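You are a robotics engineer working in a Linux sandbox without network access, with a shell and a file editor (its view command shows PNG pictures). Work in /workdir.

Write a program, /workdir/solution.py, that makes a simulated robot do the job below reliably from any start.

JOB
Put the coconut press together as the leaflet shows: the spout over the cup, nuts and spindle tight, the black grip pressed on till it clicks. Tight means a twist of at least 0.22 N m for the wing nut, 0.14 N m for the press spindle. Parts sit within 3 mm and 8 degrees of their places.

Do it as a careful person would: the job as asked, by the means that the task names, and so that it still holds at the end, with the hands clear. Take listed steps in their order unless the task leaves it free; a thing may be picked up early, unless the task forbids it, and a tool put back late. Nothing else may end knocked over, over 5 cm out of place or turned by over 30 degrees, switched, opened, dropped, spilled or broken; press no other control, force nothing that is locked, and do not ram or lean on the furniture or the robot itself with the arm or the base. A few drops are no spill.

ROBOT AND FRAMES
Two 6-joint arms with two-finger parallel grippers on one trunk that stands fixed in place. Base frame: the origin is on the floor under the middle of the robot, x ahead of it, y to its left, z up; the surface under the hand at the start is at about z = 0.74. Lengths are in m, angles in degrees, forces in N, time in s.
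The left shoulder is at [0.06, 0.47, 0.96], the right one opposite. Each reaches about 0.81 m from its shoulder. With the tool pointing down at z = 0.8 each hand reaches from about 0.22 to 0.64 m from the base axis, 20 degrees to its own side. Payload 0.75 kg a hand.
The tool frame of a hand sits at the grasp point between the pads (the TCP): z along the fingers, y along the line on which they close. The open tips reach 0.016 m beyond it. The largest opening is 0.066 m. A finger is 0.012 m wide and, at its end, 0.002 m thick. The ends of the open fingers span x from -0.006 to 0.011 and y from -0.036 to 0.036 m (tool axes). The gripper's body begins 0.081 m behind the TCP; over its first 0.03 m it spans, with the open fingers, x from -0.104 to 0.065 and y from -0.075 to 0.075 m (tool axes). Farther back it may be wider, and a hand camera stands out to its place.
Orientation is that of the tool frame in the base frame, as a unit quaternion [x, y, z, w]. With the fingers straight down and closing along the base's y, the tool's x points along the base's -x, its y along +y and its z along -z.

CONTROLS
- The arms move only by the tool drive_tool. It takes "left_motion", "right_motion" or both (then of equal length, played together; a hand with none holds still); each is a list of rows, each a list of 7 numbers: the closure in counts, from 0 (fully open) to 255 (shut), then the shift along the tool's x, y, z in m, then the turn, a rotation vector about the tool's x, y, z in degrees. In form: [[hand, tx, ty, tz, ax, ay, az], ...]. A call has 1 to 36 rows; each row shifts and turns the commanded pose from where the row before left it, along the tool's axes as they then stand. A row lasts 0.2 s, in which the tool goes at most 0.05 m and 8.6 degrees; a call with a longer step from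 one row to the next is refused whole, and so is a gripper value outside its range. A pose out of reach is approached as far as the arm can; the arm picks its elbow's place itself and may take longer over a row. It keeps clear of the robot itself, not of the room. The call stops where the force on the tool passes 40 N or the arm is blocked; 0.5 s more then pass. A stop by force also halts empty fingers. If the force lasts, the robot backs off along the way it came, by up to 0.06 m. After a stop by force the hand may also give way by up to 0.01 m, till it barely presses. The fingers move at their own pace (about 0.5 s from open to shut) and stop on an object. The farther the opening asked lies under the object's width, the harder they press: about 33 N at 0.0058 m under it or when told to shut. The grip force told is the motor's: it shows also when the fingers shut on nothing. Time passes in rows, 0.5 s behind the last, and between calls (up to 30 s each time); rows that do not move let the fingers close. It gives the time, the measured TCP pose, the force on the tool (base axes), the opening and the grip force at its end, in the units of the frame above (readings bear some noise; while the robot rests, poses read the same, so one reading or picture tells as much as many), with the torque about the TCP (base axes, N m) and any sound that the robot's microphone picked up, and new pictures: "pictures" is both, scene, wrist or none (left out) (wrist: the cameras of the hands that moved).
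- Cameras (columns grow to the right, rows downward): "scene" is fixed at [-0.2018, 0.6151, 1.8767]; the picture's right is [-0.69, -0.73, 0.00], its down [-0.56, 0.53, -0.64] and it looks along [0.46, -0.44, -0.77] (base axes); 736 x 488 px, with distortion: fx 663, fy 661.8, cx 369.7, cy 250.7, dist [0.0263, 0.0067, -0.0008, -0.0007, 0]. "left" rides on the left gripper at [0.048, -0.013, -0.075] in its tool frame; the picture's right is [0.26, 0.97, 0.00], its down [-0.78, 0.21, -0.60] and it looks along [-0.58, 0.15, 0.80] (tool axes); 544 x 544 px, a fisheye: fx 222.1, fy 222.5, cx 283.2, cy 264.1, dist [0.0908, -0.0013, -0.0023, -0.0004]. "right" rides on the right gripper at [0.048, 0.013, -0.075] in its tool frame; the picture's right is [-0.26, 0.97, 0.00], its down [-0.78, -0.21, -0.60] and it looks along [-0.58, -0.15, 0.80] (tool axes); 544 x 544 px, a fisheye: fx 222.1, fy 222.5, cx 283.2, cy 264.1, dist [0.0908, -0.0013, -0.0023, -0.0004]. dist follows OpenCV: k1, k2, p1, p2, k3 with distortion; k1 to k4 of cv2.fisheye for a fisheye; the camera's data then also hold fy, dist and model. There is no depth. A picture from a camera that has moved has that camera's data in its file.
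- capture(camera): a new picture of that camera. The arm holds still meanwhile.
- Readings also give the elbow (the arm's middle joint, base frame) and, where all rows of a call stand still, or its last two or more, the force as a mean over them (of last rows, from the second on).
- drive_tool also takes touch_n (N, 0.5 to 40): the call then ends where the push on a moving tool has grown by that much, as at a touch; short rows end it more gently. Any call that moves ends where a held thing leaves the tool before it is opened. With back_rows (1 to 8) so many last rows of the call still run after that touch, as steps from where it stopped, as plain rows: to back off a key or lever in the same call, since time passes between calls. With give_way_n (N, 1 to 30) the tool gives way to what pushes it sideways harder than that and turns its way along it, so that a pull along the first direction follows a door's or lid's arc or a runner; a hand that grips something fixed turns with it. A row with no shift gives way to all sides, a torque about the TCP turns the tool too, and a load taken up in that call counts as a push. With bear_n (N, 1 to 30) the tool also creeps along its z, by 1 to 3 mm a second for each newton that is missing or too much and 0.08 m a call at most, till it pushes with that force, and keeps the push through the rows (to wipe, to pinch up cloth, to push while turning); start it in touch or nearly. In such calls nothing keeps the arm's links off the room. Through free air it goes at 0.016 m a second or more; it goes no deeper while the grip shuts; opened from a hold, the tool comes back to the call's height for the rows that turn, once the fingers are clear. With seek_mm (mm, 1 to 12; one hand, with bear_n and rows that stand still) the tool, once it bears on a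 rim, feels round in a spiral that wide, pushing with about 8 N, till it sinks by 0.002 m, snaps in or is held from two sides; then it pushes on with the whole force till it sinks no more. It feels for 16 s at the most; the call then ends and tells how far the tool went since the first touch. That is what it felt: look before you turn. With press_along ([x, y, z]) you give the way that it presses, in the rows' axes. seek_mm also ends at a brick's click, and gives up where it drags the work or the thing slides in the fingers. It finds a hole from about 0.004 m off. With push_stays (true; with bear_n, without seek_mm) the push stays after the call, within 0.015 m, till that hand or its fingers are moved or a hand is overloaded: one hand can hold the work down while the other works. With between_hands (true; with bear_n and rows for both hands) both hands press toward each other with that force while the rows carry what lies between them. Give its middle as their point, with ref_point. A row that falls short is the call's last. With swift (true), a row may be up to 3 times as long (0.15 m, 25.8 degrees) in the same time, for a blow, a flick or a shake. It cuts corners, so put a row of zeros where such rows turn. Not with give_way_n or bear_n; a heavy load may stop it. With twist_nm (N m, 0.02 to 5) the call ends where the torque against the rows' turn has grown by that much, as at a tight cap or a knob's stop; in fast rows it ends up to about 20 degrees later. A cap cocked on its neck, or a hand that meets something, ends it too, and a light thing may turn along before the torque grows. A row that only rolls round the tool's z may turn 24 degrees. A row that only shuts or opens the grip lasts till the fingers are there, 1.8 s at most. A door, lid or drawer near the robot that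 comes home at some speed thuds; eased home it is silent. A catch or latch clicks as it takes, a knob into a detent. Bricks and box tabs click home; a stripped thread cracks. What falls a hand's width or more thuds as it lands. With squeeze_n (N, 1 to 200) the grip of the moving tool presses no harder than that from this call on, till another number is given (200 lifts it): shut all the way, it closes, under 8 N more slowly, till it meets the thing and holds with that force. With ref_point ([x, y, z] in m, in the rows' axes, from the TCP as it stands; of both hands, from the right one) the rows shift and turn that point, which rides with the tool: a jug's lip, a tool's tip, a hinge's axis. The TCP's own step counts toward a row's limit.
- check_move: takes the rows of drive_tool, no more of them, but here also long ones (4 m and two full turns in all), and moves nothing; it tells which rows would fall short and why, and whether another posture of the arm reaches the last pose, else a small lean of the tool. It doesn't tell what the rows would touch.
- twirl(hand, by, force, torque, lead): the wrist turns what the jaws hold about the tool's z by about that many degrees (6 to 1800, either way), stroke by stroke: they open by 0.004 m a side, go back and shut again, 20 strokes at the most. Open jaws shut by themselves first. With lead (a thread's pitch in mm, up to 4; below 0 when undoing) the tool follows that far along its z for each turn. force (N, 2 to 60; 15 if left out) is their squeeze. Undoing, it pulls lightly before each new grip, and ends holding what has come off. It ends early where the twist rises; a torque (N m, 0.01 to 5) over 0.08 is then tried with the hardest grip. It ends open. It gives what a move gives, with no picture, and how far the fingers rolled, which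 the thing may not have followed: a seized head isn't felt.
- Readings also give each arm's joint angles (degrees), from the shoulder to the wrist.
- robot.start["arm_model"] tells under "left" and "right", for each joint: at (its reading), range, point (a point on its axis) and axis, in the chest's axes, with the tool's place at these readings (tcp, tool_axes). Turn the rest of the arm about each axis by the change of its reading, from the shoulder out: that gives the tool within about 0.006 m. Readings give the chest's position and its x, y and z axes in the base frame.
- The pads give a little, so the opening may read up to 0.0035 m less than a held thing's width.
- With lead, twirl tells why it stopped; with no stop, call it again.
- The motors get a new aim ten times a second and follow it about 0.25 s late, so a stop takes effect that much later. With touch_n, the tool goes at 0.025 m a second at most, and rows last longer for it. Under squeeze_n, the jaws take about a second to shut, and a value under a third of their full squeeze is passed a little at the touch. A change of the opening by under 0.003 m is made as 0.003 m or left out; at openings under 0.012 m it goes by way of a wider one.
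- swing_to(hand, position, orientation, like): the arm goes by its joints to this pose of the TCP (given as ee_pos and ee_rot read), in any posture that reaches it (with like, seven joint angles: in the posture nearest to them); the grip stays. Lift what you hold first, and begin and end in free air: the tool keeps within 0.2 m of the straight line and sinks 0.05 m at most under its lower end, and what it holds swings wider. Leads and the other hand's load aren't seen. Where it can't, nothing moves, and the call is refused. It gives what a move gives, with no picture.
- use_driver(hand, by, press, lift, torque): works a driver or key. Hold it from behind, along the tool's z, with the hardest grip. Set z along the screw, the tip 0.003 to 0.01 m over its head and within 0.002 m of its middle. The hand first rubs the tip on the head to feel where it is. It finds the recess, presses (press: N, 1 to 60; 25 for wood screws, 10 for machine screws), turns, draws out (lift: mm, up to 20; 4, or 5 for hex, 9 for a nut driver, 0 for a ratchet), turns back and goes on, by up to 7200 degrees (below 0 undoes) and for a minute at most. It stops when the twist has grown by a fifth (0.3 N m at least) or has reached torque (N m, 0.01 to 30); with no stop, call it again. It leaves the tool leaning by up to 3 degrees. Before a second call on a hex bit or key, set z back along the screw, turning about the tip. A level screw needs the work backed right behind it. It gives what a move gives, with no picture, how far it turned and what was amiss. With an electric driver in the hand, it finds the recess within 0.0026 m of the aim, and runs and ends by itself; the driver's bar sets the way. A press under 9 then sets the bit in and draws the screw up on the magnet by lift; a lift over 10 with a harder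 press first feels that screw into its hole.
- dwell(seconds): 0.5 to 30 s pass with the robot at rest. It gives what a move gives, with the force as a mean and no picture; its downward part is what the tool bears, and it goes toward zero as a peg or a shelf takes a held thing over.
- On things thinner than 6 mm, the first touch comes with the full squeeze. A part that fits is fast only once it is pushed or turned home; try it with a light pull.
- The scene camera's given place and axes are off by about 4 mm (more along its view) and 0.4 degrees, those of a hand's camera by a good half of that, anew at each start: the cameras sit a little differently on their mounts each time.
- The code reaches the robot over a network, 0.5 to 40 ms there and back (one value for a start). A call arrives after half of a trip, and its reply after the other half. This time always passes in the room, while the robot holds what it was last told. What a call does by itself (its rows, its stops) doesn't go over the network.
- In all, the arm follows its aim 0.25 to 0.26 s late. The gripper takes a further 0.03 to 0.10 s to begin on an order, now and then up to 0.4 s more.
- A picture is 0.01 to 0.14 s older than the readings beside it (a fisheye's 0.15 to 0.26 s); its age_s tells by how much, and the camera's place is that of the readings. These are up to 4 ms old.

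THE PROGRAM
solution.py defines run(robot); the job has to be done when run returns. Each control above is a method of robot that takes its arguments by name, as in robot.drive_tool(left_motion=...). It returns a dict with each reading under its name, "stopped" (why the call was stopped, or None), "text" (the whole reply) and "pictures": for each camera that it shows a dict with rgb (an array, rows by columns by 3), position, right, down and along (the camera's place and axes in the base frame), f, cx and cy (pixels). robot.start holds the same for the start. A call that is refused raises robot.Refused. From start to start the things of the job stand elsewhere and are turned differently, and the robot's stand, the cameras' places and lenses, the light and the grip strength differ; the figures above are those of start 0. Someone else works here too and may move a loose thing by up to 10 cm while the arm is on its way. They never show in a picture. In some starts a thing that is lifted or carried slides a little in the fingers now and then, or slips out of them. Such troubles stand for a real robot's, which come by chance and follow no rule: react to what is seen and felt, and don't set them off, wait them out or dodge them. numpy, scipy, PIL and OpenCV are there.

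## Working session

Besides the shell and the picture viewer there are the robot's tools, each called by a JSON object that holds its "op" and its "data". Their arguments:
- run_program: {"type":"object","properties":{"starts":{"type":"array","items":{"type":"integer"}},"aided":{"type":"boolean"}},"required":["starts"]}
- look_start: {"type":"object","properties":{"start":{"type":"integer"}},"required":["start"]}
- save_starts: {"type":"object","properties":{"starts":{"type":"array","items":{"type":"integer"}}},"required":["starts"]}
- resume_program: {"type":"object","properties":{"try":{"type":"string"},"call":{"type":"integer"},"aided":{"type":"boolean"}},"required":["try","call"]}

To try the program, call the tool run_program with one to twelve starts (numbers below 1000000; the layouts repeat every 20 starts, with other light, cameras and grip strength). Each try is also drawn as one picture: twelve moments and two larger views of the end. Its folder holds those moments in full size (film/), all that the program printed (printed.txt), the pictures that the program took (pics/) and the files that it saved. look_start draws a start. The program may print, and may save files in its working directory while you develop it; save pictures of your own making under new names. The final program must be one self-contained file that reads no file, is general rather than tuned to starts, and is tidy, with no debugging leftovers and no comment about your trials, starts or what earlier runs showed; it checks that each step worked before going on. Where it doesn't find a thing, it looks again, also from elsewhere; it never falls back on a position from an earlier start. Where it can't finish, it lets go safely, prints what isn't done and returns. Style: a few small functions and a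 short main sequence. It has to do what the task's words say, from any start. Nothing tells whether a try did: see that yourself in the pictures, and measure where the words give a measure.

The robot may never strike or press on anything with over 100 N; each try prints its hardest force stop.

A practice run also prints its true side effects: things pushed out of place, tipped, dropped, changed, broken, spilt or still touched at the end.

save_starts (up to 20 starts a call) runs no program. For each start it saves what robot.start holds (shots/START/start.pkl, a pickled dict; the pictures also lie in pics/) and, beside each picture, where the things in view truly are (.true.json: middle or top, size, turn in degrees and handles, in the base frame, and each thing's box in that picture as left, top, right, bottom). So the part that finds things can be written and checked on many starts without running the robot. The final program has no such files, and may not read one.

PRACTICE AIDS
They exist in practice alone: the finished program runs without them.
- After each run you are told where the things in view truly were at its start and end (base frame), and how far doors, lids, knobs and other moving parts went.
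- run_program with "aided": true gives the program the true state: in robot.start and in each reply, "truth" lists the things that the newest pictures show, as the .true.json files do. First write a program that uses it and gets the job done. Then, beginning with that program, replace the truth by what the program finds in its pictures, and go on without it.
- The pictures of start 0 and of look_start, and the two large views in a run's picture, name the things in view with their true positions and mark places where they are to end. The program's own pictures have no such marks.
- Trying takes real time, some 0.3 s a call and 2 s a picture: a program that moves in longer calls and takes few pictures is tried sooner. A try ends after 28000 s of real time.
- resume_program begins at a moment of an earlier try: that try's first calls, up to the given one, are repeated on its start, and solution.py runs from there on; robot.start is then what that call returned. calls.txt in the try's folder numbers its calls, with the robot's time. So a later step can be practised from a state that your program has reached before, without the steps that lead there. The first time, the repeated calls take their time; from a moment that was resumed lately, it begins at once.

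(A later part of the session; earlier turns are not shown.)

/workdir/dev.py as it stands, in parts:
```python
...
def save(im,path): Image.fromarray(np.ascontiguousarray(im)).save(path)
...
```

{"op": "run_program", "data": {"starts": [106,107,108,109,110,111]}}

```text
start 106: the program ran to its end; ended at 1758 s after 934 calls; force stops 0; side effects: none; picture: runs/043_start106/film.png
truly, at the start (base frame, m): press frame middle [0.441, -0.081, 0.842], turned 140.0 degrees; milk cup middle [0.357, 0.148, 0.764], turned -84.0 degrees; milk strainer middle [0.355, 0.264, 0.755], turned -84.0 degrees; drip pan middle [0.521, 0.284, 0.757], turned -84.0 degrees; press basket middle [0.562, 0.164, 0.778], turned -84.0 degrees; plunger middle [0.46, 0.157, 0.762], turned -84.0 degrees; post spacer middle [0.487, -0.285, 0.763], turned -89.0 degrees; post spacer middle [0.489, -0.34, 0.763], turned -89.0 degrees; cross bar middle [0.564, -0.368, 0.75], turned -89.0 degrees; thick washer middle [0.417, -0.286, 0.757], turned -89.0 degrees; thick washer middle [0.419, -0.341, 0.757], turned -89.0 degrees; wing nut middle [0.343, -0.293, 0.754], turned -89.0 degrees; wing nut middle [0.344, -0.365, 0.754], turned -89.0 degrees; press spindle middle [0.49, -0.43, 0.776], turned -89.0 degrees; star grip middle [0.396, -0.442, 0.757], turned -89.0 degrees; fittings tray middle [0.454, -0.371, 0.755], turned -89.0 degrees
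truly, at the end (base frame, m): press frame middle [0.343, -0.045, 0.842], turned 174.0 degrees; milk cup middle [0.349, 0.007, 0.773], turned -134.0 degrees; milk strainer middle [0.35, 0.006, 0.792], turned -44.0 degrees; drip pan middle [0.341, -0.061, 0.819], turned 174.0 degrees; press basket middle [0.339, -0.074, 0.85], turned -165.0 degrees; plunger middle [0.339, -0.074, 0.882], turned 106.0 degrees; post spacer middle [0.415, -0.083, 0.895], turned 130.0 degrees; post spacer middle [0.265, -0.067, 0.895], turned -35.0 degrees; cross bar middle [0.339, -0.076, 0.922], turned 174.0 degrees; thick washer middle [0.414, -0.082, 0.931], turned -155.0 degrees; thick washer middle [0.266, -0.066, 0.931], turned -155.0 degrees; wing nut middle [0.266, -0.067, 0.944], turned -63.0 degrees; wing nut middle [0.415, -0.083, 0.944], turned -73.0 degrees; press spindle middle [0.339, -0.076, 0.934], turned -34.0 degrees; star grip middle [0.339, -0.076, 0.968], turned -36.0 degrees; fittings tray middle [0.454, -0.371, 0.755], turned -89.0 degrees
The press is put together.

start 107: the program ran to its end; ended at 1848 s after 996 calls; force stops 0; side effects: none; picture: runs/043_start107/film.png
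truly, at the start (base frame, m): press frame middle [0.459, -0.091, 0.842], turned -6.0 degrees; milk cup middle [0.319, 0.206, 0.764], turned -94.0 degrees; milk strainer middle [0.336, 0.32, 0.755], turned -94.0 degrees; drip pan middle [0.503, 0.312, 0.757], turned -94.0 degrees; press basket middle [0.523, 0.186, 0.778], turned -94.0 degrees; plunger middle [0.421, 0.196, 0.762], turned -94.0 degrees; post spacer middle [0.489, -0.299, 0.763], turned -85.0 degrees; post spacer middle [0.494, -0.354, 0.763], turned -85.0 degrees; cross bar middle [0.572, -0.377, 0.75], turned -85.0 degrees; thick washer middle [0.42, -0.305, 0.757], turned -85.0 degrees; thick washer middle [0.424, -0.36, 0.757], turned -85.0 degrees; wing nut middle [0.345, -0.317, 0.754], turned -85.0 degrees; wing nut middle [0.352, -0.388, 0.754], turned -85.0 degrees; press spindle middle [0.502, -0.444, 0.776], turned -85.0 degrees; star grip middle [0.408, -0.462, 0.757], turned -85.0 degrees; fittings tray middle [0.462, -0.387, 0.755], turned -85.0 degrees
truly, at the end (base frame, m): press frame middle [0.354, -0.027, 0.842], turned 150.0 degrees; milk strainer middle [0.38, 0.017, 0.792], turned -93.0 degrees; drip pan middle [0.346, -0.042, 0.819], turned 150.0 degrees; press basket middle [0.34, -0.053, 0.85], turned 133.0 degrees; plunger middle [0.34, -0.053, 0.882], turned 42.0 degrees; post spacer middle [0.404, -0.09, 0.895], turned -100.0 degrees; post spacer middle [0.274, -0.016, 0.895], turned -55.0 degrees; cross bar middle [0.339, -0.052, 0.922], turned 150.0 degrees; thick washer middle [0.274, -0.016, 0.931], turned -12.0 degrees; thick washer middle [0.404, -0.09, 0.931], turned -166.0 degrees; wing nut middle [0.274, -0.016, 0.944], turned -42.0 degrees; wing nut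 middle [0.404, -0.09, 0.944], turned -71.0 degrees; press spindle middle [0.339, -0.052, 0.934], turned -23.0 degrees; star grip middle [0.339, -0.052, 0.968], turned -30.0 degrees; fittings tray middle [0.461, -0.387, 0.755], turned -85.0 degrees; basket tray middle [0.427, 0.264, 0.748], turned -94.0 degrees
Starting over: the left hand was stopped: stopped in row 7 (left hand): the held thing left the tool; the commanded pose is now the measured one
The press is put together.

start 108: the program ran to its end; ended at 1917 s after 1040 calls; force stops 0; side effects: none; picture: runs/043_start108/film.png
truly, at the start (base frame, m): press frame middle [0.475, -0.111, 0.842], turned -17.0 degrees; milk cup middle [0.359, 0.11, 0.764], turned -82.0 degrees; milk strainer middle [0.354, 0.225, 0.755], turned -82.0 degrees; drip pan middle [0.519, 0.249, 0.757], turned -82.0 degrees; press basket middle [0.563, 0.13, 0.778], turned -82.0 degrees; plunger middle [0.461, 0.121, 0.762], turned -82.0 degrees; post spacer middle [0.504, -0.302, 0.763], turned -91.0 degrees; post spacer middle [0.503, -0.357, 0.763], turned -91.0 degrees; cross bar middle [0.578, -0.388, 0.75], turned -91.0 degrees; thick washer middle [0.434, -0.301, 0.757], turned -91.0 degrees; thick washer middle [0.433, -0.356, 0.757], turned -91.0 degrees; wing nut middle [0.359, -0.305, 0.754], turned -91.0 degrees; wing nut middle [0.358, -0.377, 0.754], turned -91.0 degrees; press spindle middle [0.502, -0.447, 0.776], turned -91.0 degrees; star grip middle [0.407, -0.456, 0.757], turned -91.0 degrees; basket tray middle [0.454, 0.188, 0.748], turned -82.0 degrees
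truly, at the end (base frame, m): press frame middle [0.321, -0.068, 0.842], turned -177.0 degrees; milk strainer middle [0.32, -0.015, 0.792], turned -35.0 degrees; drip pan middle [0.322, -0.086, 0.819], turned -177.0 degrees; press basket middle [0.323, -0.099, 0.85], turned -80.0 degrees; plunger middle [0.323, -0.1, 0.882], turned 131.0 degrees; post spacer middle [0.248, -0.102, 0.895], turned -88.0 degrees; post spacer middle [0.398, -0.094, 0.895], turned -73.0 degrees; cross bar middle [0.323, -0.099, 0.922], turned -177.0 degrees; thick washer middle [0.398, -0.094, 0.931], turned -148.0 degrees; thick washer middle [0.248, -0.102, 0.931], turned -160.0 degrees; wing nut middle [0.248, -0.102, 0.944], turned -54.0 degrees; wing nut middle [0.398, -0.094, 0.944], turned -68.0 degrees; press spindle middle [0.323, -0.099, 0.934], turned -40.0 degrees; star grip middle [0.323, -0.099, 0.968], turned -42.0 degrees; fittings tray middle [0.467, -0.387, 0.755], turned -91.0 degrees; basket tray middle [0.454, 0.188, 0.748], turned -82.0 degrees
The press is put together.

start 109: the program ran to its end; ended at 1891 s after 1014 calls; force stops 0; side effects: none; picture: runs/043_start109/film.png
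truly, at the start (base frame, m): press frame middle [0.527, 0.025, 0.842], turned -103.0 degrees; milk cup middle [0.326, 0.244, 0.764], turned -93.0 degrees; milk strainer middle [0.342, 0.358, 0.755], turned -93.0 degrees; drip pan middle [0.509, 0.351, 0.757], turned -93.0 degrees; press basket middle [0.53, 0.225, 0.778], turned -93.0 degrees; plunger middle [0.429, 0.235, 0.762], turned -93.0 degrees; post spacer middle [0.494, -0.174, 0.763], turned -85.0 degrees; post spacer middle [0.499, -0.228, 0.763], turned -85.0 degrees; cross bar middle [0.576, -0.252, 0.75], turned -85.0 degrees; thick washer middle [0.425, -0.18, 0.757], turned -85.0 degrees; thick washer middle [0.429, -0.234, 0.757], turned -85.0 degrees; wing nut middle [0.35, -0.191, 0.754], turned -85.0 degrees; wing nut middle [0.357, -0.263, 0.754], turned -85.0 degrees; press spindle middle [0.507, -0.318, 0.776], turned -85.0 degrees; star grip middle [0.413, -0.336, 0.757], turned -85.0 degrees; fittings tray middle [0.467, -0.261, 0.755], turned -85.0 degrees
truly, at the end (base frame, m): press frame middle [0.333, -0.026, 0.842], turned 179.0 degrees; milk cup middle [0.334, 0.027, 0.773], turned -109.0 degrees; milk strainer middle [0.334, 0.027, 0.792], turned -71.0 degrees; drip pan middle [0.333, -0.043, 0.819], turned 179.0 degrees; press basket middle [0.333, -0.056, 0.85], turned 147.0 degrees; plunger middle [0.332, -0.058, 0.882], turned 25.0 degrees; post spacer middle [0.407, -0.058, 0.895], turned -41.0 degrees; post spacer middle [0.257, -0.055, 0.895], turned -41.0 degrees; cross bar middle [0.331, -0.056, 0.922], turned 178.0 degrees; thick washer middle [0.407, -0.058, 0.931], turned 34.0 degrees; thick washer middle [0.257, -0.054, 0.931], turned -146.0 degrees; wing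 nut middle [0.257, -0.055, 0.944], turned -58.0 degrees; wing nut middle [0.407, -0.058, 0.944], turned -27.0 degrees; press spindle middle [0.331, -0.056, 0.934], turned -41.0 degrees; basket tray middle [0.434, 0.303, 0.748], turned -93.0 degrees; fittings tray middle [0.464, -0.262, 0.755], turned -85.0 degrees
Starting over: the left hand was stopped: stopped in row 8 (left hand): the held thing left the tool; the commanded pose is now the measured one
The press is put together.

start 110: the program ran to its end; ended at 1800 s after 976 calls; force stops 0; side effects: none; picture: runs/043_start110/film.png
truly, at the start (base frame, m): press frame middle [0.452, 0.031, 0.842], turned 159.0 degrees; milk cup middle [0.34, 0.322, 0.764], turned -101.0 degrees; milk strainer middle [0.371, 0.433, 0.755], turned -101.0 degrees; drip pan middle [0.536, 0.403, 0.757], turned -101.0 degrees; press basket middle [0.54, 0.276, 0.778], turned -101.0 degrees; plunger middle [0.44, 0.299, 0.762], turned -101.0 degrees; post spacer middle [0.494, -0.221, 0.763], turned -89.0 degrees; post spacer middle [0.495, -0.276, 0.763], turned -89.0 degrees; cross bar middle [0.57, -0.306, 0.75], turned -89.0 degrees; thick washer middle [0.424, -0.222, 0.757], turned -89.0 degrees; thick washer middle [0.425, -0.277, 0.757], turned -89.0 degrees; wing nut middle [0.349, -0.228, 0.754], turned -90.0 degrees; wing nut middle [0.35, -0.3, 0.754], turned -89.0 degrees; press spindle middle [0.495, -0.366, 0.776], turned -89.0 degrees; star grip middle [0.401, -0.377, 0.757], turned -89.0 degrees; fittings tray middle [0.46, -0.307, 0.755], turned -89.0 degrees
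truly, at the end (base frame, m): press frame middle [0.36, -0.037, 0.842], turned 153.0 degrees; milk strainer middle [0.385, 0.01, 0.792], turned -113.0 degrees; drip pan middle [0.353, -0.053, 0.819], turned 152.0 degrees; press basket middle [0.347, -0.063, 0.85], turned 112.0 degrees; plunger middle [0.347, -0.064, 0.882], turned 22.0 degrees; post spacer middle [0.413, -0.099, 0.895], turned -71.0 degrees; post spacer middle [0.28, -0.03, 0.895], turned -41.0 degrees; cross bar middle [0.347, -0.063, 0.922], turned 152.0 degrees; thick washer middle [0.413, -0.099, 0.931], turned -176.0 degrees; thick washer middle [0.281, -0.03, 0.931], turned 4.0 degrees; wing nut middle [0.28, -0.029, 0.944], turned -56.0 degrees; wing nut middle [0.413, -0.098, 0.944], turned -91.0 degrees; press spindle middle [0.347, -0.063, 0.934], turned -56.0 degrees; star grip middle [0.347, -0.063, 0.968], turned -42.0 degrees; basket tray middle [0.455, 0.366, 0.748], turned -101.0 degrees; fittings tray middle [0.457, -0.307, 0.755], turned -90.0 degrees
Starting over: the cup is no longer where it was
The press is put together.

start 111: the program ran to its end; ended at 1858 s after 996 calls; force stops 0; side effects: none; picture: runs/043_start111/film.png
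truly, at the start (base frame, m): press frame middle [0.493, -0.069, 0.842], turned 110.0 degrees; milk cup middle [0.337, 0.193, 0.764], turned -86.0 degrees; milk strainer middle [0.34, 0.308, 0.755], turned -86.0 degrees; drip pan middle [0.506, 0.321, 0.757], turned -86.0 degrees; press basket middle [0.542, 0.199, 0.778], turned -86.0 degrees; plunger middle [0.44, 0.197, 0.762], turned -86.0 degrees; post spacer middle [0.501, -0.288, 0.763], turned -91.0 degrees; post spacer middle [0.5, -0.343, 0.763], turned -91.0 degrees; cross bar middle [0.575, -0.374, 0.75], turned -91.0 degrees; thick washer middle [0.431, -0.286, 0.757], turned -91.0 degrees; thick washer middle [0.43, -0.341, 0.757], turned -91.0 degrees; wing nut middle [0.356, -0.29, 0.754], turned -91.0 degrees; wing nut middle [0.355, -0.362, 0.754], turned -91.0 degrees; press spindle middle [0.499, -0.432, 0.776], turned -91.0 degrees; star grip middle [0.403, -0.441, 0.757], turned -91.0 degrees; basket tray middle [0.438, 0.265, 0.748], turned -86.0 degrees
truly, at the end (base frame, m): press frame middle [0.338, -0.052, 0.842], turned 150.0 degrees; milk cup middle [0.365, -0.007, 0.773], turned -162.0 degrees; milk strainer middle [0.365, -0.007, 0.792], turned -86.0 degrees; drip pan middle [0.329, -0.067, 0.819], turned 150.0 degrees; press basket middle [0.322, -0.077, 0.85], turned 170.0 degrees; plunger middle [0.322, -0.077, 0.882], turned 28.0 degrees; post spacer middle [0.387, -0.116, 0.895], turned -60.0 degrees; cross bar middle [0.322, -0.077, 0.922], turned 150.0 degrees; thick washer middle [0.258, -0.04, 0.931], turned 179.0 degrees; thick washer middle [0.387, -0.115, 0.931], turned 179.0 degrees; wing nut middle [0.258, -0.04, 0.944], turned -56.0 degrees; wing nut middle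 [0.387, -0.116, 0.944], turned -148.0 degrees; star grip middle [0.322, -0.077, 0.968], turned -105.0 degrees; fittings tray middle [0.464, -0.372, 0.755], turned -91.0 degrees; basket tray middle [0.438, 0.265, 0.748], turned -86.0 degrees
Starting over: the plunger is no longer where it was
The press is put together.
```

View /workdir/runs/043_start109/film.png

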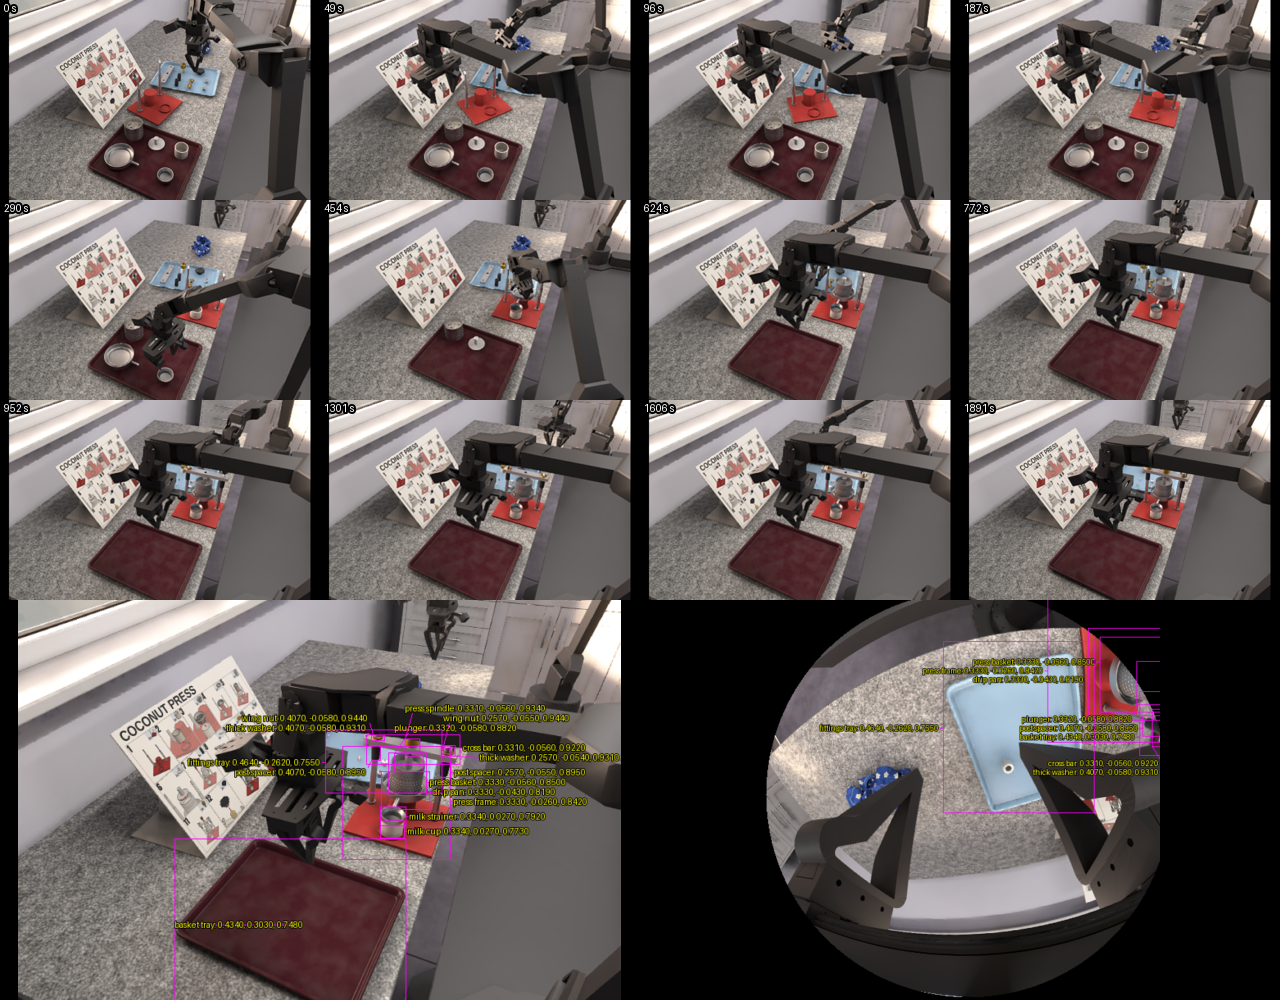

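View /workdir/runs/043_start111/film.png

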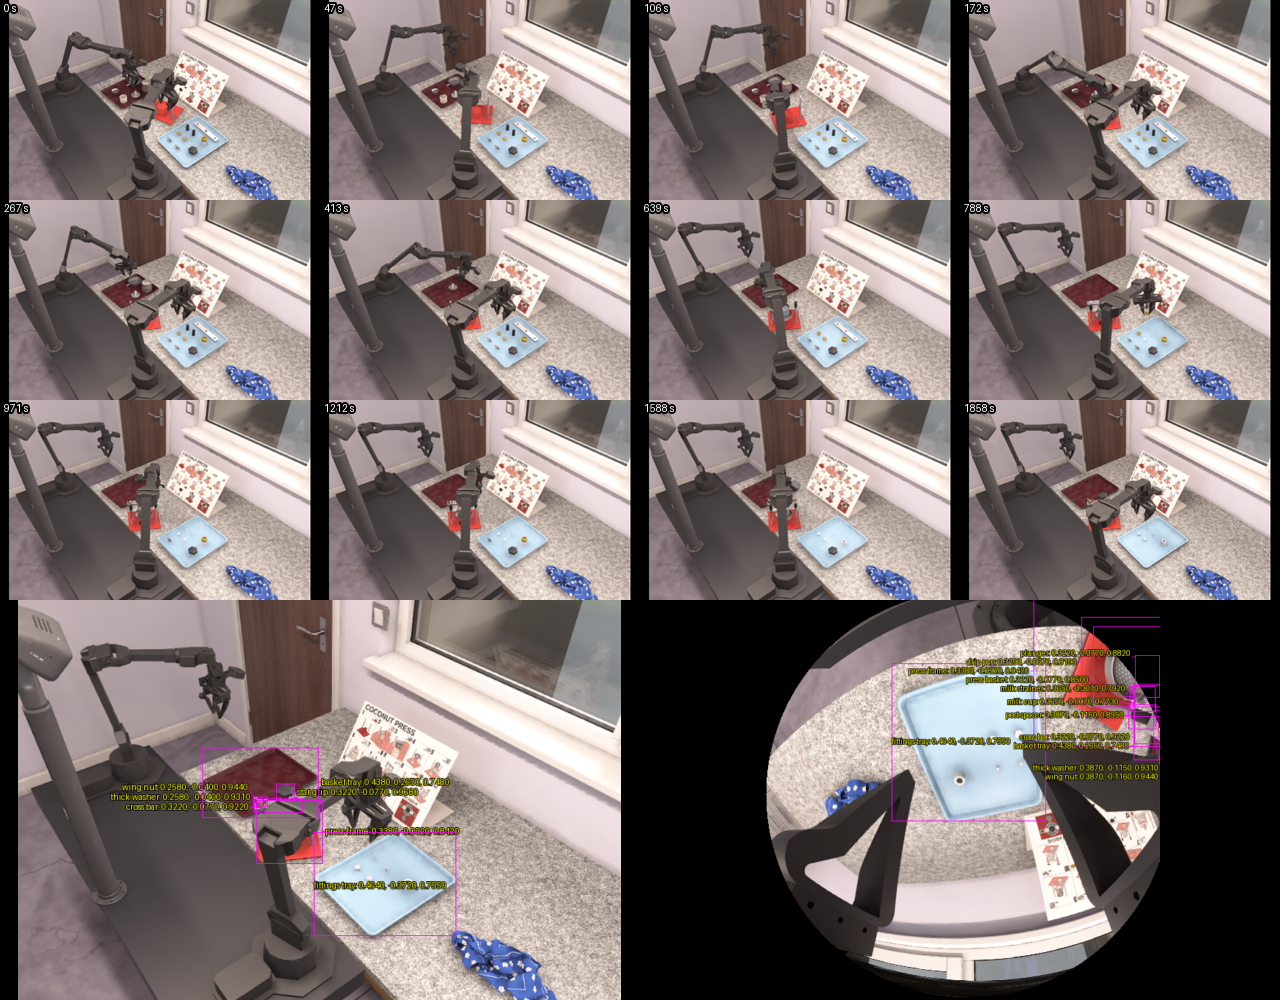

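```bash
cd /workdir && ls runs/043_start109 && head -5 runs/043_start109/calls.txt && tail -30 runs/043_start109/calls.txt | cut -c1-250; cat runs/043_start109/printed.txt
```

```text
calls.txt
film
film.png
pics
printed.txt
solution.py
1 1.2 s drive_tool
2 2.5 s drive_tool
3 6.5 s drive_tool
4 7.2 s drive_tool
5 10.9 s drive_tool
985 1850.0 s drive_tool
986 1851.3 s drive_tool
987 1852.6 s drive_tool
988 1854.0 s drive_tool
989 1855.3 s drive_tool
990 1856.0 s drive_tool
991 1857.7 s drive_tool
992 1858.5 s drive_tool
993 1860.2 s drive_tool
994 1861.5 s drive_tool
995 1862.8 s drive_tool
996 1864.1 s drive_tool
997 1865.5 s drive_tool
998 1866.8 s drive_tool
999 1868.1 s drive_tool
1000 1869.7 s drive_tool
1001 1870.8 s drive_tool
1002 1872.3 s drive_tool
1003 1873.4 s drive_tool
1004 1875.0 s drive_tool
1005 1876.1 s drive_tool
1006 1877.6 s drive_tool
1007 1879.0 s drive_tool
1008 1880.7 s drive_tool
1009 1881.4 s drive_tool
1010 1885.5 s drive_tool
1011 1886.4 s drive_tool
1012 1887.5 s drive_tool
1013 1888.3 s drive_tool
1014 1891.4 s drive_tool
Starting over: the left hand was stopped: stopped in row 8 (left hand): the held thing left the tool; the commanded pose is now the measured one
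The press is put together.
```

```bash
cd /workdir && cat > tmp/lastpics.py <<'E'
import sys,glob,os
from PIL import Image, ImageDraw
runs=sys.argv[1:]
W=544
cols=3
rows=(len(runs)+cols-1)//cols
im=Image.new("RGB",(W*cols,W*rows))
for i,r in enumerate(runs):
    f=sorted(glob.glob(f"runs/{r}/pics/*right.png"),key=lambda p:int(os.path.basename(p).split("_")[0]))[-1]
    t=Image.open(f).convert("RGB")
    ImageDraw.Draw(t).text((5,5),r+" "+os.path.basename(f),fill=(255,255,0))
    im.paste(t,((i%cols)*W,(i//cols)*W))
im.save("tmp/a.png")
E
python3 tmp/lastpics.py 043_start106 043_start107 043_start108 043_start109 043_start110 043_start111; ls runs/043_start109/pics | tail -8; ls runs/043_start109/pics | wc -l
```

```text
977_right.json
977_right.png
984_right.json
984_right.png
990_right.json
990_right.png
996_right.json
996_right.png
384
```

View /workdir/tmp/a.png

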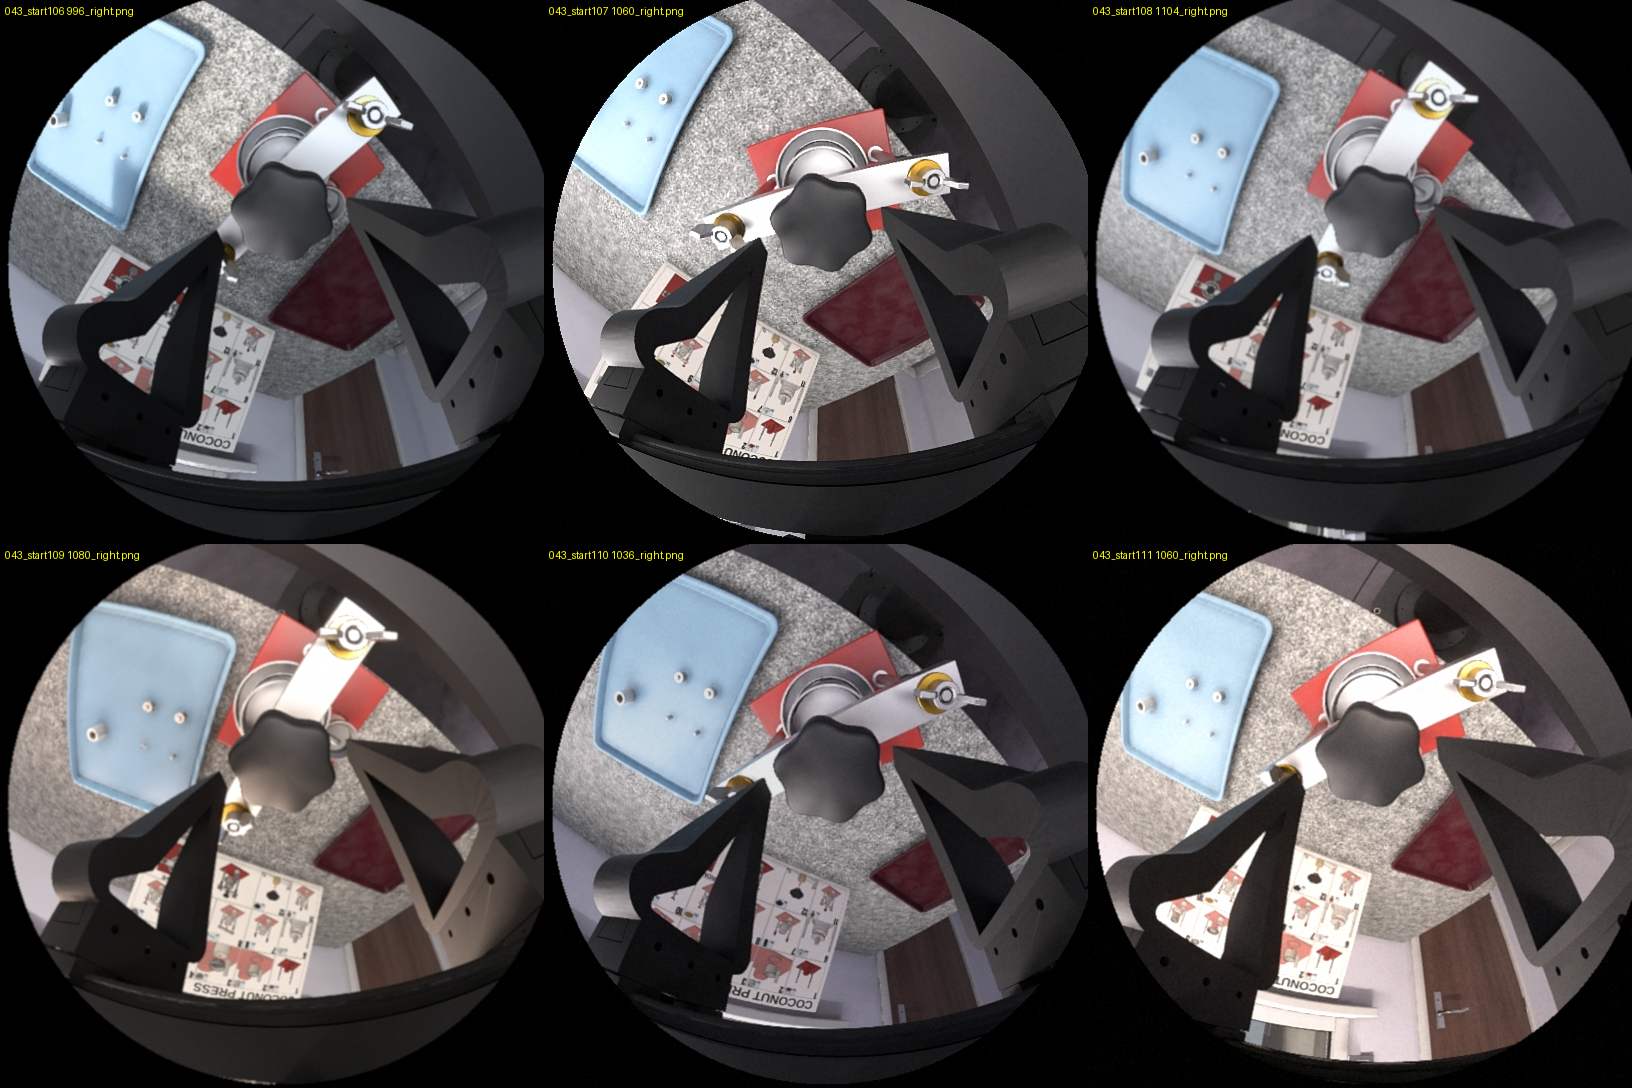

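{"op": "run_program", "data": {"starts": [112,113,114,115,116,117,118]}}

```text
start 112: the program ran to its end; ended at 1930 s after 1042 calls; force stops 0; side effects: none; picture: runs/044_start112/film.png
truly, at the start (base frame, m): press frame middle [0.436, -0.092, 0.842], turned 14.0 degrees; milk cup middle [0.34, 0.172, 0.764], turned -85.0 degrees; milk strainer middle [0.34, 0.288, 0.755], turned -85.0 degrees; drip pan middle [0.507, 0.303, 0.757], turned -85.0 degrees; press basket middle [0.545, 0.182, 0.778], turned -85.0 degrees; plunger middle [0.443, 0.178, 0.762], turned -85.0 degrees; post spacer middle [0.502, -0.312, 0.763], turned -90.0 degrees; post spacer middle [0.502, -0.367, 0.763], turned -90.0 degrees; cross bar middle [0.577, -0.397, 0.75], turned -90.0 degrees; thick washer middle [0.432, -0.313, 0.757], turned -90.0 degrees; thick washer middle [0.432, -0.368, 0.757], turned -90.0 degrees; wing nut middle [0.357, -0.318, 0.754], turned -90.0 degrees; wing nut middle [0.357, -0.39, 0.754], turned -90.0 degrees; press spindle middle [0.503, -0.457, 0.776], turned -90.0 degrees; star grip middle [0.408, -0.468, 0.757], turned -90.0 degrees; fittings tray middle [0.467, -0.398, 0.755], turned -90.0 degrees
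truly, at the end (base frame, m): press frame middle [0.326, -0.054, 0.842], turned 174.0 degrees; milk strainer middle [0.332, -0.002, 0.792], turned -46.0 degrees; drip pan middle [0.324, -0.071, 0.819], turned 174.0 degrees; press basket middle [0.322, -0.083, 0.85], turned -180.0 degrees; plunger middle [0.323, -0.085, 0.882], turned 74.0 degrees; post spacer middle [0.248, -0.076, 0.895], turned -36.0 degrees; post spacer middle [0.397, -0.092, 0.895], turned -50.0 degrees; cross bar middle [0.322, -0.084, 0.922], turned 174.0 degrees; thick washer middle [0.397, -0.092, 0.931], turned -156.0 degrees; thick washer middle [0.248, -0.075, 0.931], turned -156.0 degrees; wing nut middle [0.248, -0.076, 0.944], turned -61.0 degrees; wing nut middle [0.398, -0.092, 0.944], turned -85.0 degrees; press spindle middle [0.322, -0.084, 0.934], turned -35.0 degrees; star grip middle [0.322, -0.084, 0.968], turned -36.0 degrees; fittings tray middle [0.465, -0.398, 0.755], turned -90.0 degrees; basket tray middle [0.439, 0.246, 0.748], turned -85.0 degrees
The press is put together.

start 113: the program ran to its end; ended at 1867 s after 979 calls; force stops 0; side effects: none; picture: runs/044_start113/film.png
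truly, at the start (base frame, m): press frame middle [0.499, -0.081, 0.842], turned 62.0 degrees; milk cup middle [0.349, 0.184, 0.764], turned -83.0 degrees; milk strainer middle [0.345, 0.299, 0.755], turned -83.0 degrees; drip pan middle [0.51, 0.323, 0.757], turned -83.0 degrees; press basket middle [0.554, 0.203, 0.778], turned -83.0 degrees; plunger middle [0.452, 0.194, 0.762], turned -83.0 degrees; post spacer middle [0.49, -0.317, 0.763], turned -88.0 degrees; post spacer middle [0.492, -0.372, 0.763], turned -88.0 degrees; cross bar middle [0.568, -0.399, 0.75], turned -88.0 degrees; thick washer middle [0.42, -0.32, 0.757], turned -88.0 degrees; thick washer middle [0.422, -0.375, 0.757], turned -88.0 degrees; wing nut middle [0.345, -0.328, 0.754], turned -88.0 degrees; wing nut middle [0.348, -0.4, 0.754], turned -88.0 degrees; press spindle middle [0.496, -0.462, 0.776], turned -88.0 degrees; star grip middle [0.401, -0.476, 0.757], turned -88.0 degrees; fittings tray middle [0.458, -0.404, 0.755], turned -88.0 degrees
truly, at the end (base frame, m): press frame middle [0.374, -0.015, 0.842], turned 148.0 degrees; milk strainer middle [0.403, 0.031, 0.792], turned -98.0 degrees; drip pan middle [0.366, -0.029, 0.819], turned 148.0 degrees; press basket middle [0.359, -0.039, 0.85], turned 155.0 degrees; plunger middle [0.359, -0.04, 0.882], turned 63.0 degrees; post spacer middle [0.422, -0.08, 0.895], turned 31.0 degrees; post spacer middle [0.295, -0.001, 0.895], turned -60.0 degrees; cross bar middle [0.36, -0.04, 0.922], turned 148.0 degrees; thick washer middle [0.295, -0.001, 0.931], turned 1.0 degrees; thick washer middle [0.423, -0.079, 0.931], turned 0.0 degrees; wing nut middle [0.295, -0.001, 0.944], turned -42.0 degrees; wing nut middle [0.423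, -0.08, 0.944], turned -73.0 degrees; press spindle middle [0.36, -0.04, 0.934], turned -29.0 degrees; star grip middle [0.36, -0.04, 0.968], turned -152.0 degrees; fittings tray middle [0.455, -0.404, 0.755], turned -88.0 degrees; basket tray middle [0.446, 0.269, 0.748], turned -85.0 degrees
Starting over: the cup is no longer where it was
The press is put together.

start 114: the program ran to its end; ended at 1750 s after 889 calls; force stops 0; side effects: none; picture: runs/044_start114/film.png
truly, at the start (base frame, m): press frame middle [0.463, -0.007, 0.842], turned 163.0 degrees; milk cup middle [0.318, 0.22, 0.764], turned -92.0 degrees; milk strainer middle [0.332, 0.334, 0.755], turned -92.0 degrees; drip pan middle [0.499, 0.33, 0.757], turned -92.0 degrees; press basket middle [0.523, 0.205, 0.778], turned -92.0 degrees; plunger middle [0.421, 0.213, 0.762], turned -92.0 degrees; post spacer middle [0.504, -0.211, 0.763], turned -92.0 degrees; post spacer middle [0.503, -0.266, 0.763], turned -92.0 degrees; cross bar middle [0.577, -0.298, 0.75], turned -92.0 degrees; thick washer middle [0.434, -0.209, 0.757], turned -92.0 degrees; thick washer middle [0.433, -0.264, 0.757], turned -92.0 degrees; wing nut middle [0.359, -0.212, 0.754], turned -92.0 degrees; wing nut middle [0.357, -0.284, 0.754], turned -92.0 degrees; press spindle middle [0.5, -0.356, 0.776], turned -92.0 degrees; star grip middle [0.405, -0.363, 0.757], turned -92.0 degrees; basket tray middle [0.425, 0.281, 0.748], turned -92.0 degrees
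truly, at the end (base frame, m): press frame middle [0.339, -0.001, 0.842], turned 155.0 degrees; milk strainer middle [0.361, 0.046, 0.792], turned -42.0 degrees; drip pan middle [0.332, -0.017, 0.819], turned 155.0 degrees; press basket middle [0.326, -0.029, 0.85], turned 139.0 degrees; plunger middle [0.325, -0.028, 0.882], turned 47.0 degrees; post spacer middle [0.395, -0.06, 0.895], turned -87.0 degrees; post spacer middle [0.259, 0.002, 0.895], turned 17.0 degrees; cross bar middle [0.326, -0.027, 0.922], turned 155.0 degrees; thick washer middle [0.394, -0.06, 0.931], turned -177.0 degrees; thick washer middle [0.259, 0.003, 0.931], turned 3.0 degrees; wing nut middle [0.259, 0.003, 0.944], turned -50.0 degrees; wing nut middle [0.395, -0.06, 0.944], turned -66.0 degrees; press spindle middle [0.326, -0.027, 0.934], turned -29.0 degrees; star grip middle [0.326, -0.027, 0.968], turned -24.0 degrees; fittings tray middle [0.464, -0.296, 0.755], turned -92.0 degrees; basket tray middle [0.425, 0.281, 0.748], turned -92.0 degrees
Starting over: the strainer is no longer where it was
The press is put together.

start 115: the program ran to its end; ended at 1948 s after 1028 calls; force stops 0; side effects: none; picture: runs/044_start115/film.png
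truly, at the start (base frame, m): press frame middle [0.489, -0.09, 0.842], turned 21.0 degrees; milk cup middle [0.344, 0.203, 0.764], turned -94.0 degrees; milk strainer middle [0.362, 0.317, 0.755], turned -94.0 degrees; drip pan middle [0.528, 0.308, 0.757], turned -94.0 degrees; press basket middle [0.548, 0.182, 0.778], turned -94.0 degrees; plunger middle [0.447, 0.193, 0.762], turned -94.0 degrees; post spacer middle [0.497, -0.295, 0.763], turned -94.0 degrees; post spacer middle [0.493, -0.35, 0.763], turned -94.0 degrees; cross bar middle [0.566, -0.385, 0.75], turned -94.0 degrees; thick washer middle [0.427, -0.291, 0.757], turned -94.0 degrees; thick washer middle [0.423, -0.346, 0.757], turned -94.0 degrees; wing nut middle [0.352, -0.291, 0.754], turned -94.0 degrees; wing nut middle [0.347, -0.363, 0.754], turned -94.0 degrees; press spindle middle [0.487, -0.44, 0.776], turned -94.0 degrees; star grip middle [0.392, -0.444, 0.757], turned -94.0 degrees; fittings tray middle [0.456, -0.378, 0.755], turned -94.0 degrees
truly, at the end (base frame, m): press frame middle [0.358, -0.031, 0.842], turned 149.0 degrees; milk strainer middle [0.385, 0.014, 0.792], turned -89.0 degrees; drip pan middle [0.349, -0.046, 0.819], turned 149.0 degrees; press basket middle [0.342, -0.056, 0.85], turned 146.0 degrees; plunger middle [0.341, -0.056, 0.882], turned 26.0 degrees; post spacer middle [0.407, -0.096, 0.895], turned -123.0 degrees; post spacer middle [0.278, -0.018, 0.895], turned -34.0 degrees; cross bar middle [0.343, -0.056, 0.922], turned 149.0 degrees; thick washer middle [0.407, -0.096, 0.931], turned -154.0 degrees; thick washer middle [0.278, -0.019, 0.931], turned 74.0 degrees; wing nut middle [0.407, -0.095, 0.944], turned -73.0 degrees; wing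 nut middle [0.278, -0.019, 0.944], turned -56.0 degrees; press spindle middle [0.343, -0.056, 0.934], turned -62.0 degrees; star grip middle [0.343, -0.056, 0.968], turned -90.0 degrees; fittings tray middle [0.457, -0.38, 0.755], turned -94.0 degrees; basket tray middle [0.453, 0.261, 0.748], turned -94.0 degrees
Starting over: the right hand was stopped: stopped in row 8 (right hand): the held thing left the tool; the commanded pose is now the measured one
Starting over: the wing nut is no longer where it was
Starting over: the right hand was stopped: stopped in row 5 (right hand): the held thing left the tool; the commanded pose is now the measured one
The press is put together.

start 116: the program ran to its end; ended at 1844 s after 973 calls; force stops 0; side effects: none; picture: runs/044_start116/film.png
truly, at the start (base frame, m): press frame middle [0.426, 0.015, 0.842], turned 48.0 degrees; milk cup middle [0.32, 0.274, 0.764], turned -88.0 degrees; milk strainer middle [0.326, 0.389, 0.755], turned -88.0 degrees; drip pan middle [0.493, 0.396, 0.757], turned -88.0 degrees; press basket middle [0.525, 0.273, 0.778], turned -88.0 degrees; plunger middle [0.423, 0.274, 0.762], turned -88.0 degrees; post spacer middle [0.495, -0.195, 0.763], turned -90.0 degrees; post spacer middle [0.495, -0.25, 0.763], turned -90.0 degrees; cross bar middle [0.57, -0.28, 0.75], turned -90.0 degrees; thick washer middle [0.425, -0.195, 0.757], turned -90.0 degrees; thick washer middle [0.425, -0.25, 0.757], turned -90.0 degrees; wing nut middle [0.35, -0.2, 0.754], turned -90.0 degrees; wing nut middle [0.35, -0.272, 0.754], turned -90.0 degrees; press spindle middle [0.495, -0.34, 0.776], turned -90.0 degrees; star grip middle [0.4, -0.35, 0.757], turned -90.0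 degrees; fittings tray middle [0.46, -0.28, 0.755], turned -90.0 degrees
truly, at the end (base frame, m): press frame middle [0.364, -0.005, 0.842], turned 150.0 degrees; milk strainer middle [0.391, 0.042, 0.792], turned -92.0 degrees; drip pan middle [0.356, -0.02, 0.819], turned 150.0 degrees; press basket middle [0.35, -0.031, 0.85], turned 138.0 degrees; plunger middle [0.35, -0.032, 0.882], turned 31.0 degrees; post spacer middle [0.415, -0.068, 0.895], turned 60.0 degrees; post spacer middle [0.285, 0.007, 0.895], turned 29.0 degrees; cross bar middle [0.35, -0.031, 0.922], turned -30.0 degrees; thick washer middle [0.413, -0.068, 0.931], turned 179.0 degrees; thick washer middle [0.284, 0.007, 0.931], turned -11.0 degrees; wing nut middle [0.284, 0.007, 0.944], turned -42.0 degrees; wing nut middle [0.414, -0.068, 0.944], turned -56.0 degrees; press spindle middle [0.35, -0.031, 0.934], turned -31.0 degrees; star grip middle [0.35, -0.031, 0.968], turned 90.0 degrees; basket tray middle [0.423, 0.342, 0.748], turned -88.0 degrees; fittings tray middle [0.455, -0.282, 0.755], turned -90.0 degrees
Starting over: the strainer is no longer where it was
The press is put together.

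start 117: the program ran to its end; ended at 1791 s after 952 calls; force stops 0; side effects: none; picture: runs/044_start117/film.png
truly, at the start (base frame, m): press frame middle [0.5, 0.028, 0.842], turned -169.0 degrees; milk cup middle [0.328, 0.253, 0.764], turned -89.0 degrees; milk strainer middle [0.336, 0.369, 0.755], turned -89.0 degrees; drip pan middle [0.503, 0.375, 0.757], turned -89.0 degrees; press basket middle [0.533, 0.251, 0.778], turned -89.0 degrees; plunger middle [0.431, 0.253, 0.762], turned -89.0 degrees; post spacer middle [0.5, -0.21, 0.763], turned -96.0 degrees; post spacer middle [0.495, -0.265, 0.763], turned -96.0 degrees; cross bar middle [0.566, -0.303, 0.75], turned -96.0 degrees; thick washer middle [0.431, -0.203, 0.757], turned -96.0 degrees; thick washer middle [0.425, -0.258, 0.757], turned -96.0 degrees; wing nut middle [0.355, -0.201, 0.754], turned -96.0 degrees; wing nut middle [0.348, -0.273, 0.754], turned -96.0 degrees; press spindle middle [0.486, -0.355, 0.776], turned -96.0 degrees; star grip middle [0.39, -0.355, 0.757], turned -96.0 degrees; fittings tray middle [0.457, -0.292, 0.755], turned -96.0 degrees
truly, at the end (base frame, m): press frame middle [0.324, -0.021, 0.842], turned 178.0 degrees; milk cup middle [0.327, 0.031, 0.773], turned -135.0 degrees; milk strainer middle [0.327, 0.032, 0.792], turned -76.0 degrees; drip pan middle [0.324, -0.039, 0.819], turned 178.0 degrees; press basket middle [0.324, -0.052, 0.85], turned 151.0 degrees; plunger middle [0.324, -0.053, 0.882], turned 29.0 degrees; post spacer middle [0.399, -0.054, 0.895], turned -38.0 degrees; post spacer middle [0.249, -0.049, 0.895], turned -24.0 degrees; cross bar middle [0.323, -0.052, 0.922], turned 178.0 degrees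; thick washer middle [0.398, -0.053, 0.931], turned 22.0 degrees; thick washer middle [0.248, -0.049, 0.931], turned -158.0 degrees; wing nut middle [0.248, -0.049, 0.944], turned -68.0 degrees; wing nut middle [0.398, -0.053, 0.944], turned -59.0 degrees; basket tray middle [0.432, 0.321, 0.748], turned -89.0 degrees; fittings tray middle [0.454, -0.293, 0.755], turned -96.0 degrees; blue kerchief middle [0.487, -0.661, 0.76], its own corners [[0.488, -0.561, 0.74], [0.469, -0.646, 0.743], [0.529, -0.82, 0.741], [0.469, -0.577, 0.764]], 14% lying open
The press is put together.

start 118: the program ran to its end; ended at 1892 s after 1002 calls; force stops 0; side effects: none; picture: runs/044_start118/film.png
truly, at the start (base frame, m): press frame middle [0.372, -0.032, 0.842], turned 54.0 degrees; milk cup middle [0.298, 0.239, 0.764], turned -90.0 degrees; milk strainer middle [0.308, 0.354, 0.755], turned -90.0 degrees; drip pan middle [0.476, 0.355, 0.757], turned -90.0 degrees; press basket middle [0.503, 0.231, 0.778], turned -90.0 degrees; plunger middle [0.401, 0.236, 0.762], turned -90.0 degrees; post spacer middle [0.438, -0.28, 0.763], turned -90.0 degrees; post spacer middle [0.438, -0.335, 0.763], turned -90.0 degrees; cross bar middle [0.513, -0.365, 0.75], turned -90.0 degrees; thick washer middle [0.368, -0.279, 0.757], turned -90.0 degrees; thick washer middle [0.368, -0.334, 0.757], turned -90.0 degrees; wing nut middle [0.293, -0.283, 0.754], turned -91.0 degrees; wing nut middle [0.293, -0.355, 0.754], turned -90.0 degrees; press spindle middle [0.437, -0.425, 0.776], turned -90.0 degrees; star grip middle [0.342, -0.434, 0.757], turned -90.0 degrees; fittings tray middle [0.403, -0.364, 0.755], turned -90.0 degrees
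truly, at the end (base frame, m): press frame middle [0.324, -0.019, 0.842], turned 153.0 degrees; milk cup middle [0.349, 0.028, 0.773], turned -149.0 degrees; milk strainer middle [0.349, 0.027, 0.792], turned -84.0 degrees; drip pan middle [0.317, -0.034, 0.819], turned 152.0 degrees; press basket middle [0.311, -0.045, 0.85], turned 139.0 degrees; plunger middle [0.312, -0.045, 0.882], turned 18.0 degrees; post spacer middle [0.244, -0.013, 0.895], turned -88.0 degrees; post spacer middle [0.378, -0.081, 0.895], turned -72.0 degrees; cross bar middle [0.311, -0.046, 0.922], turned -27.0 degrees; thick washer middle [0.377, -0.081, 0.931], turned 3.0 degrees; thick washer middle [0.244, -0.012, 0.931], turned 3.0 degrees; wing nut middle [0.244, -0.012, 0.944], turned -38.0 degrees; wing nut middle [0.377, -0.08, 0.944], turned -69.0 degrees; press spindle middle [0.411, -0.445, 0.758], turned 33.0 degrees; star grip middle [0.339, -0.433, 0.757], turned -91.0 degrees; fittings tray middle [0.4, -0.363, 0.755], turned -90.0 degrees
Starting over: the drip pan does not go into its place
Starting over: the right hand was stopped: stopped in row 8 (right hand): the held thing left the tool; the commanded pose is now the measured one
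Starting over: the right hand was stopped: stopped in row 5 (right hand): the held thing left the tool; the commanded pose is now the measured one
Starting over: the spindle cannot be brought to its place
Starting over: the spindle cannot be brought to its place
Starting over: the spindle cannot be brought to its place
Stopped: the spindle could not be put in its place. Not finished: spindle, star grip.
```

```bash
cd /workdir && python3 tmp/lastpics.py 044_start112 044_start113 044_start114 044_start115 044_start116 044_start117
```

```text
(no output)
```

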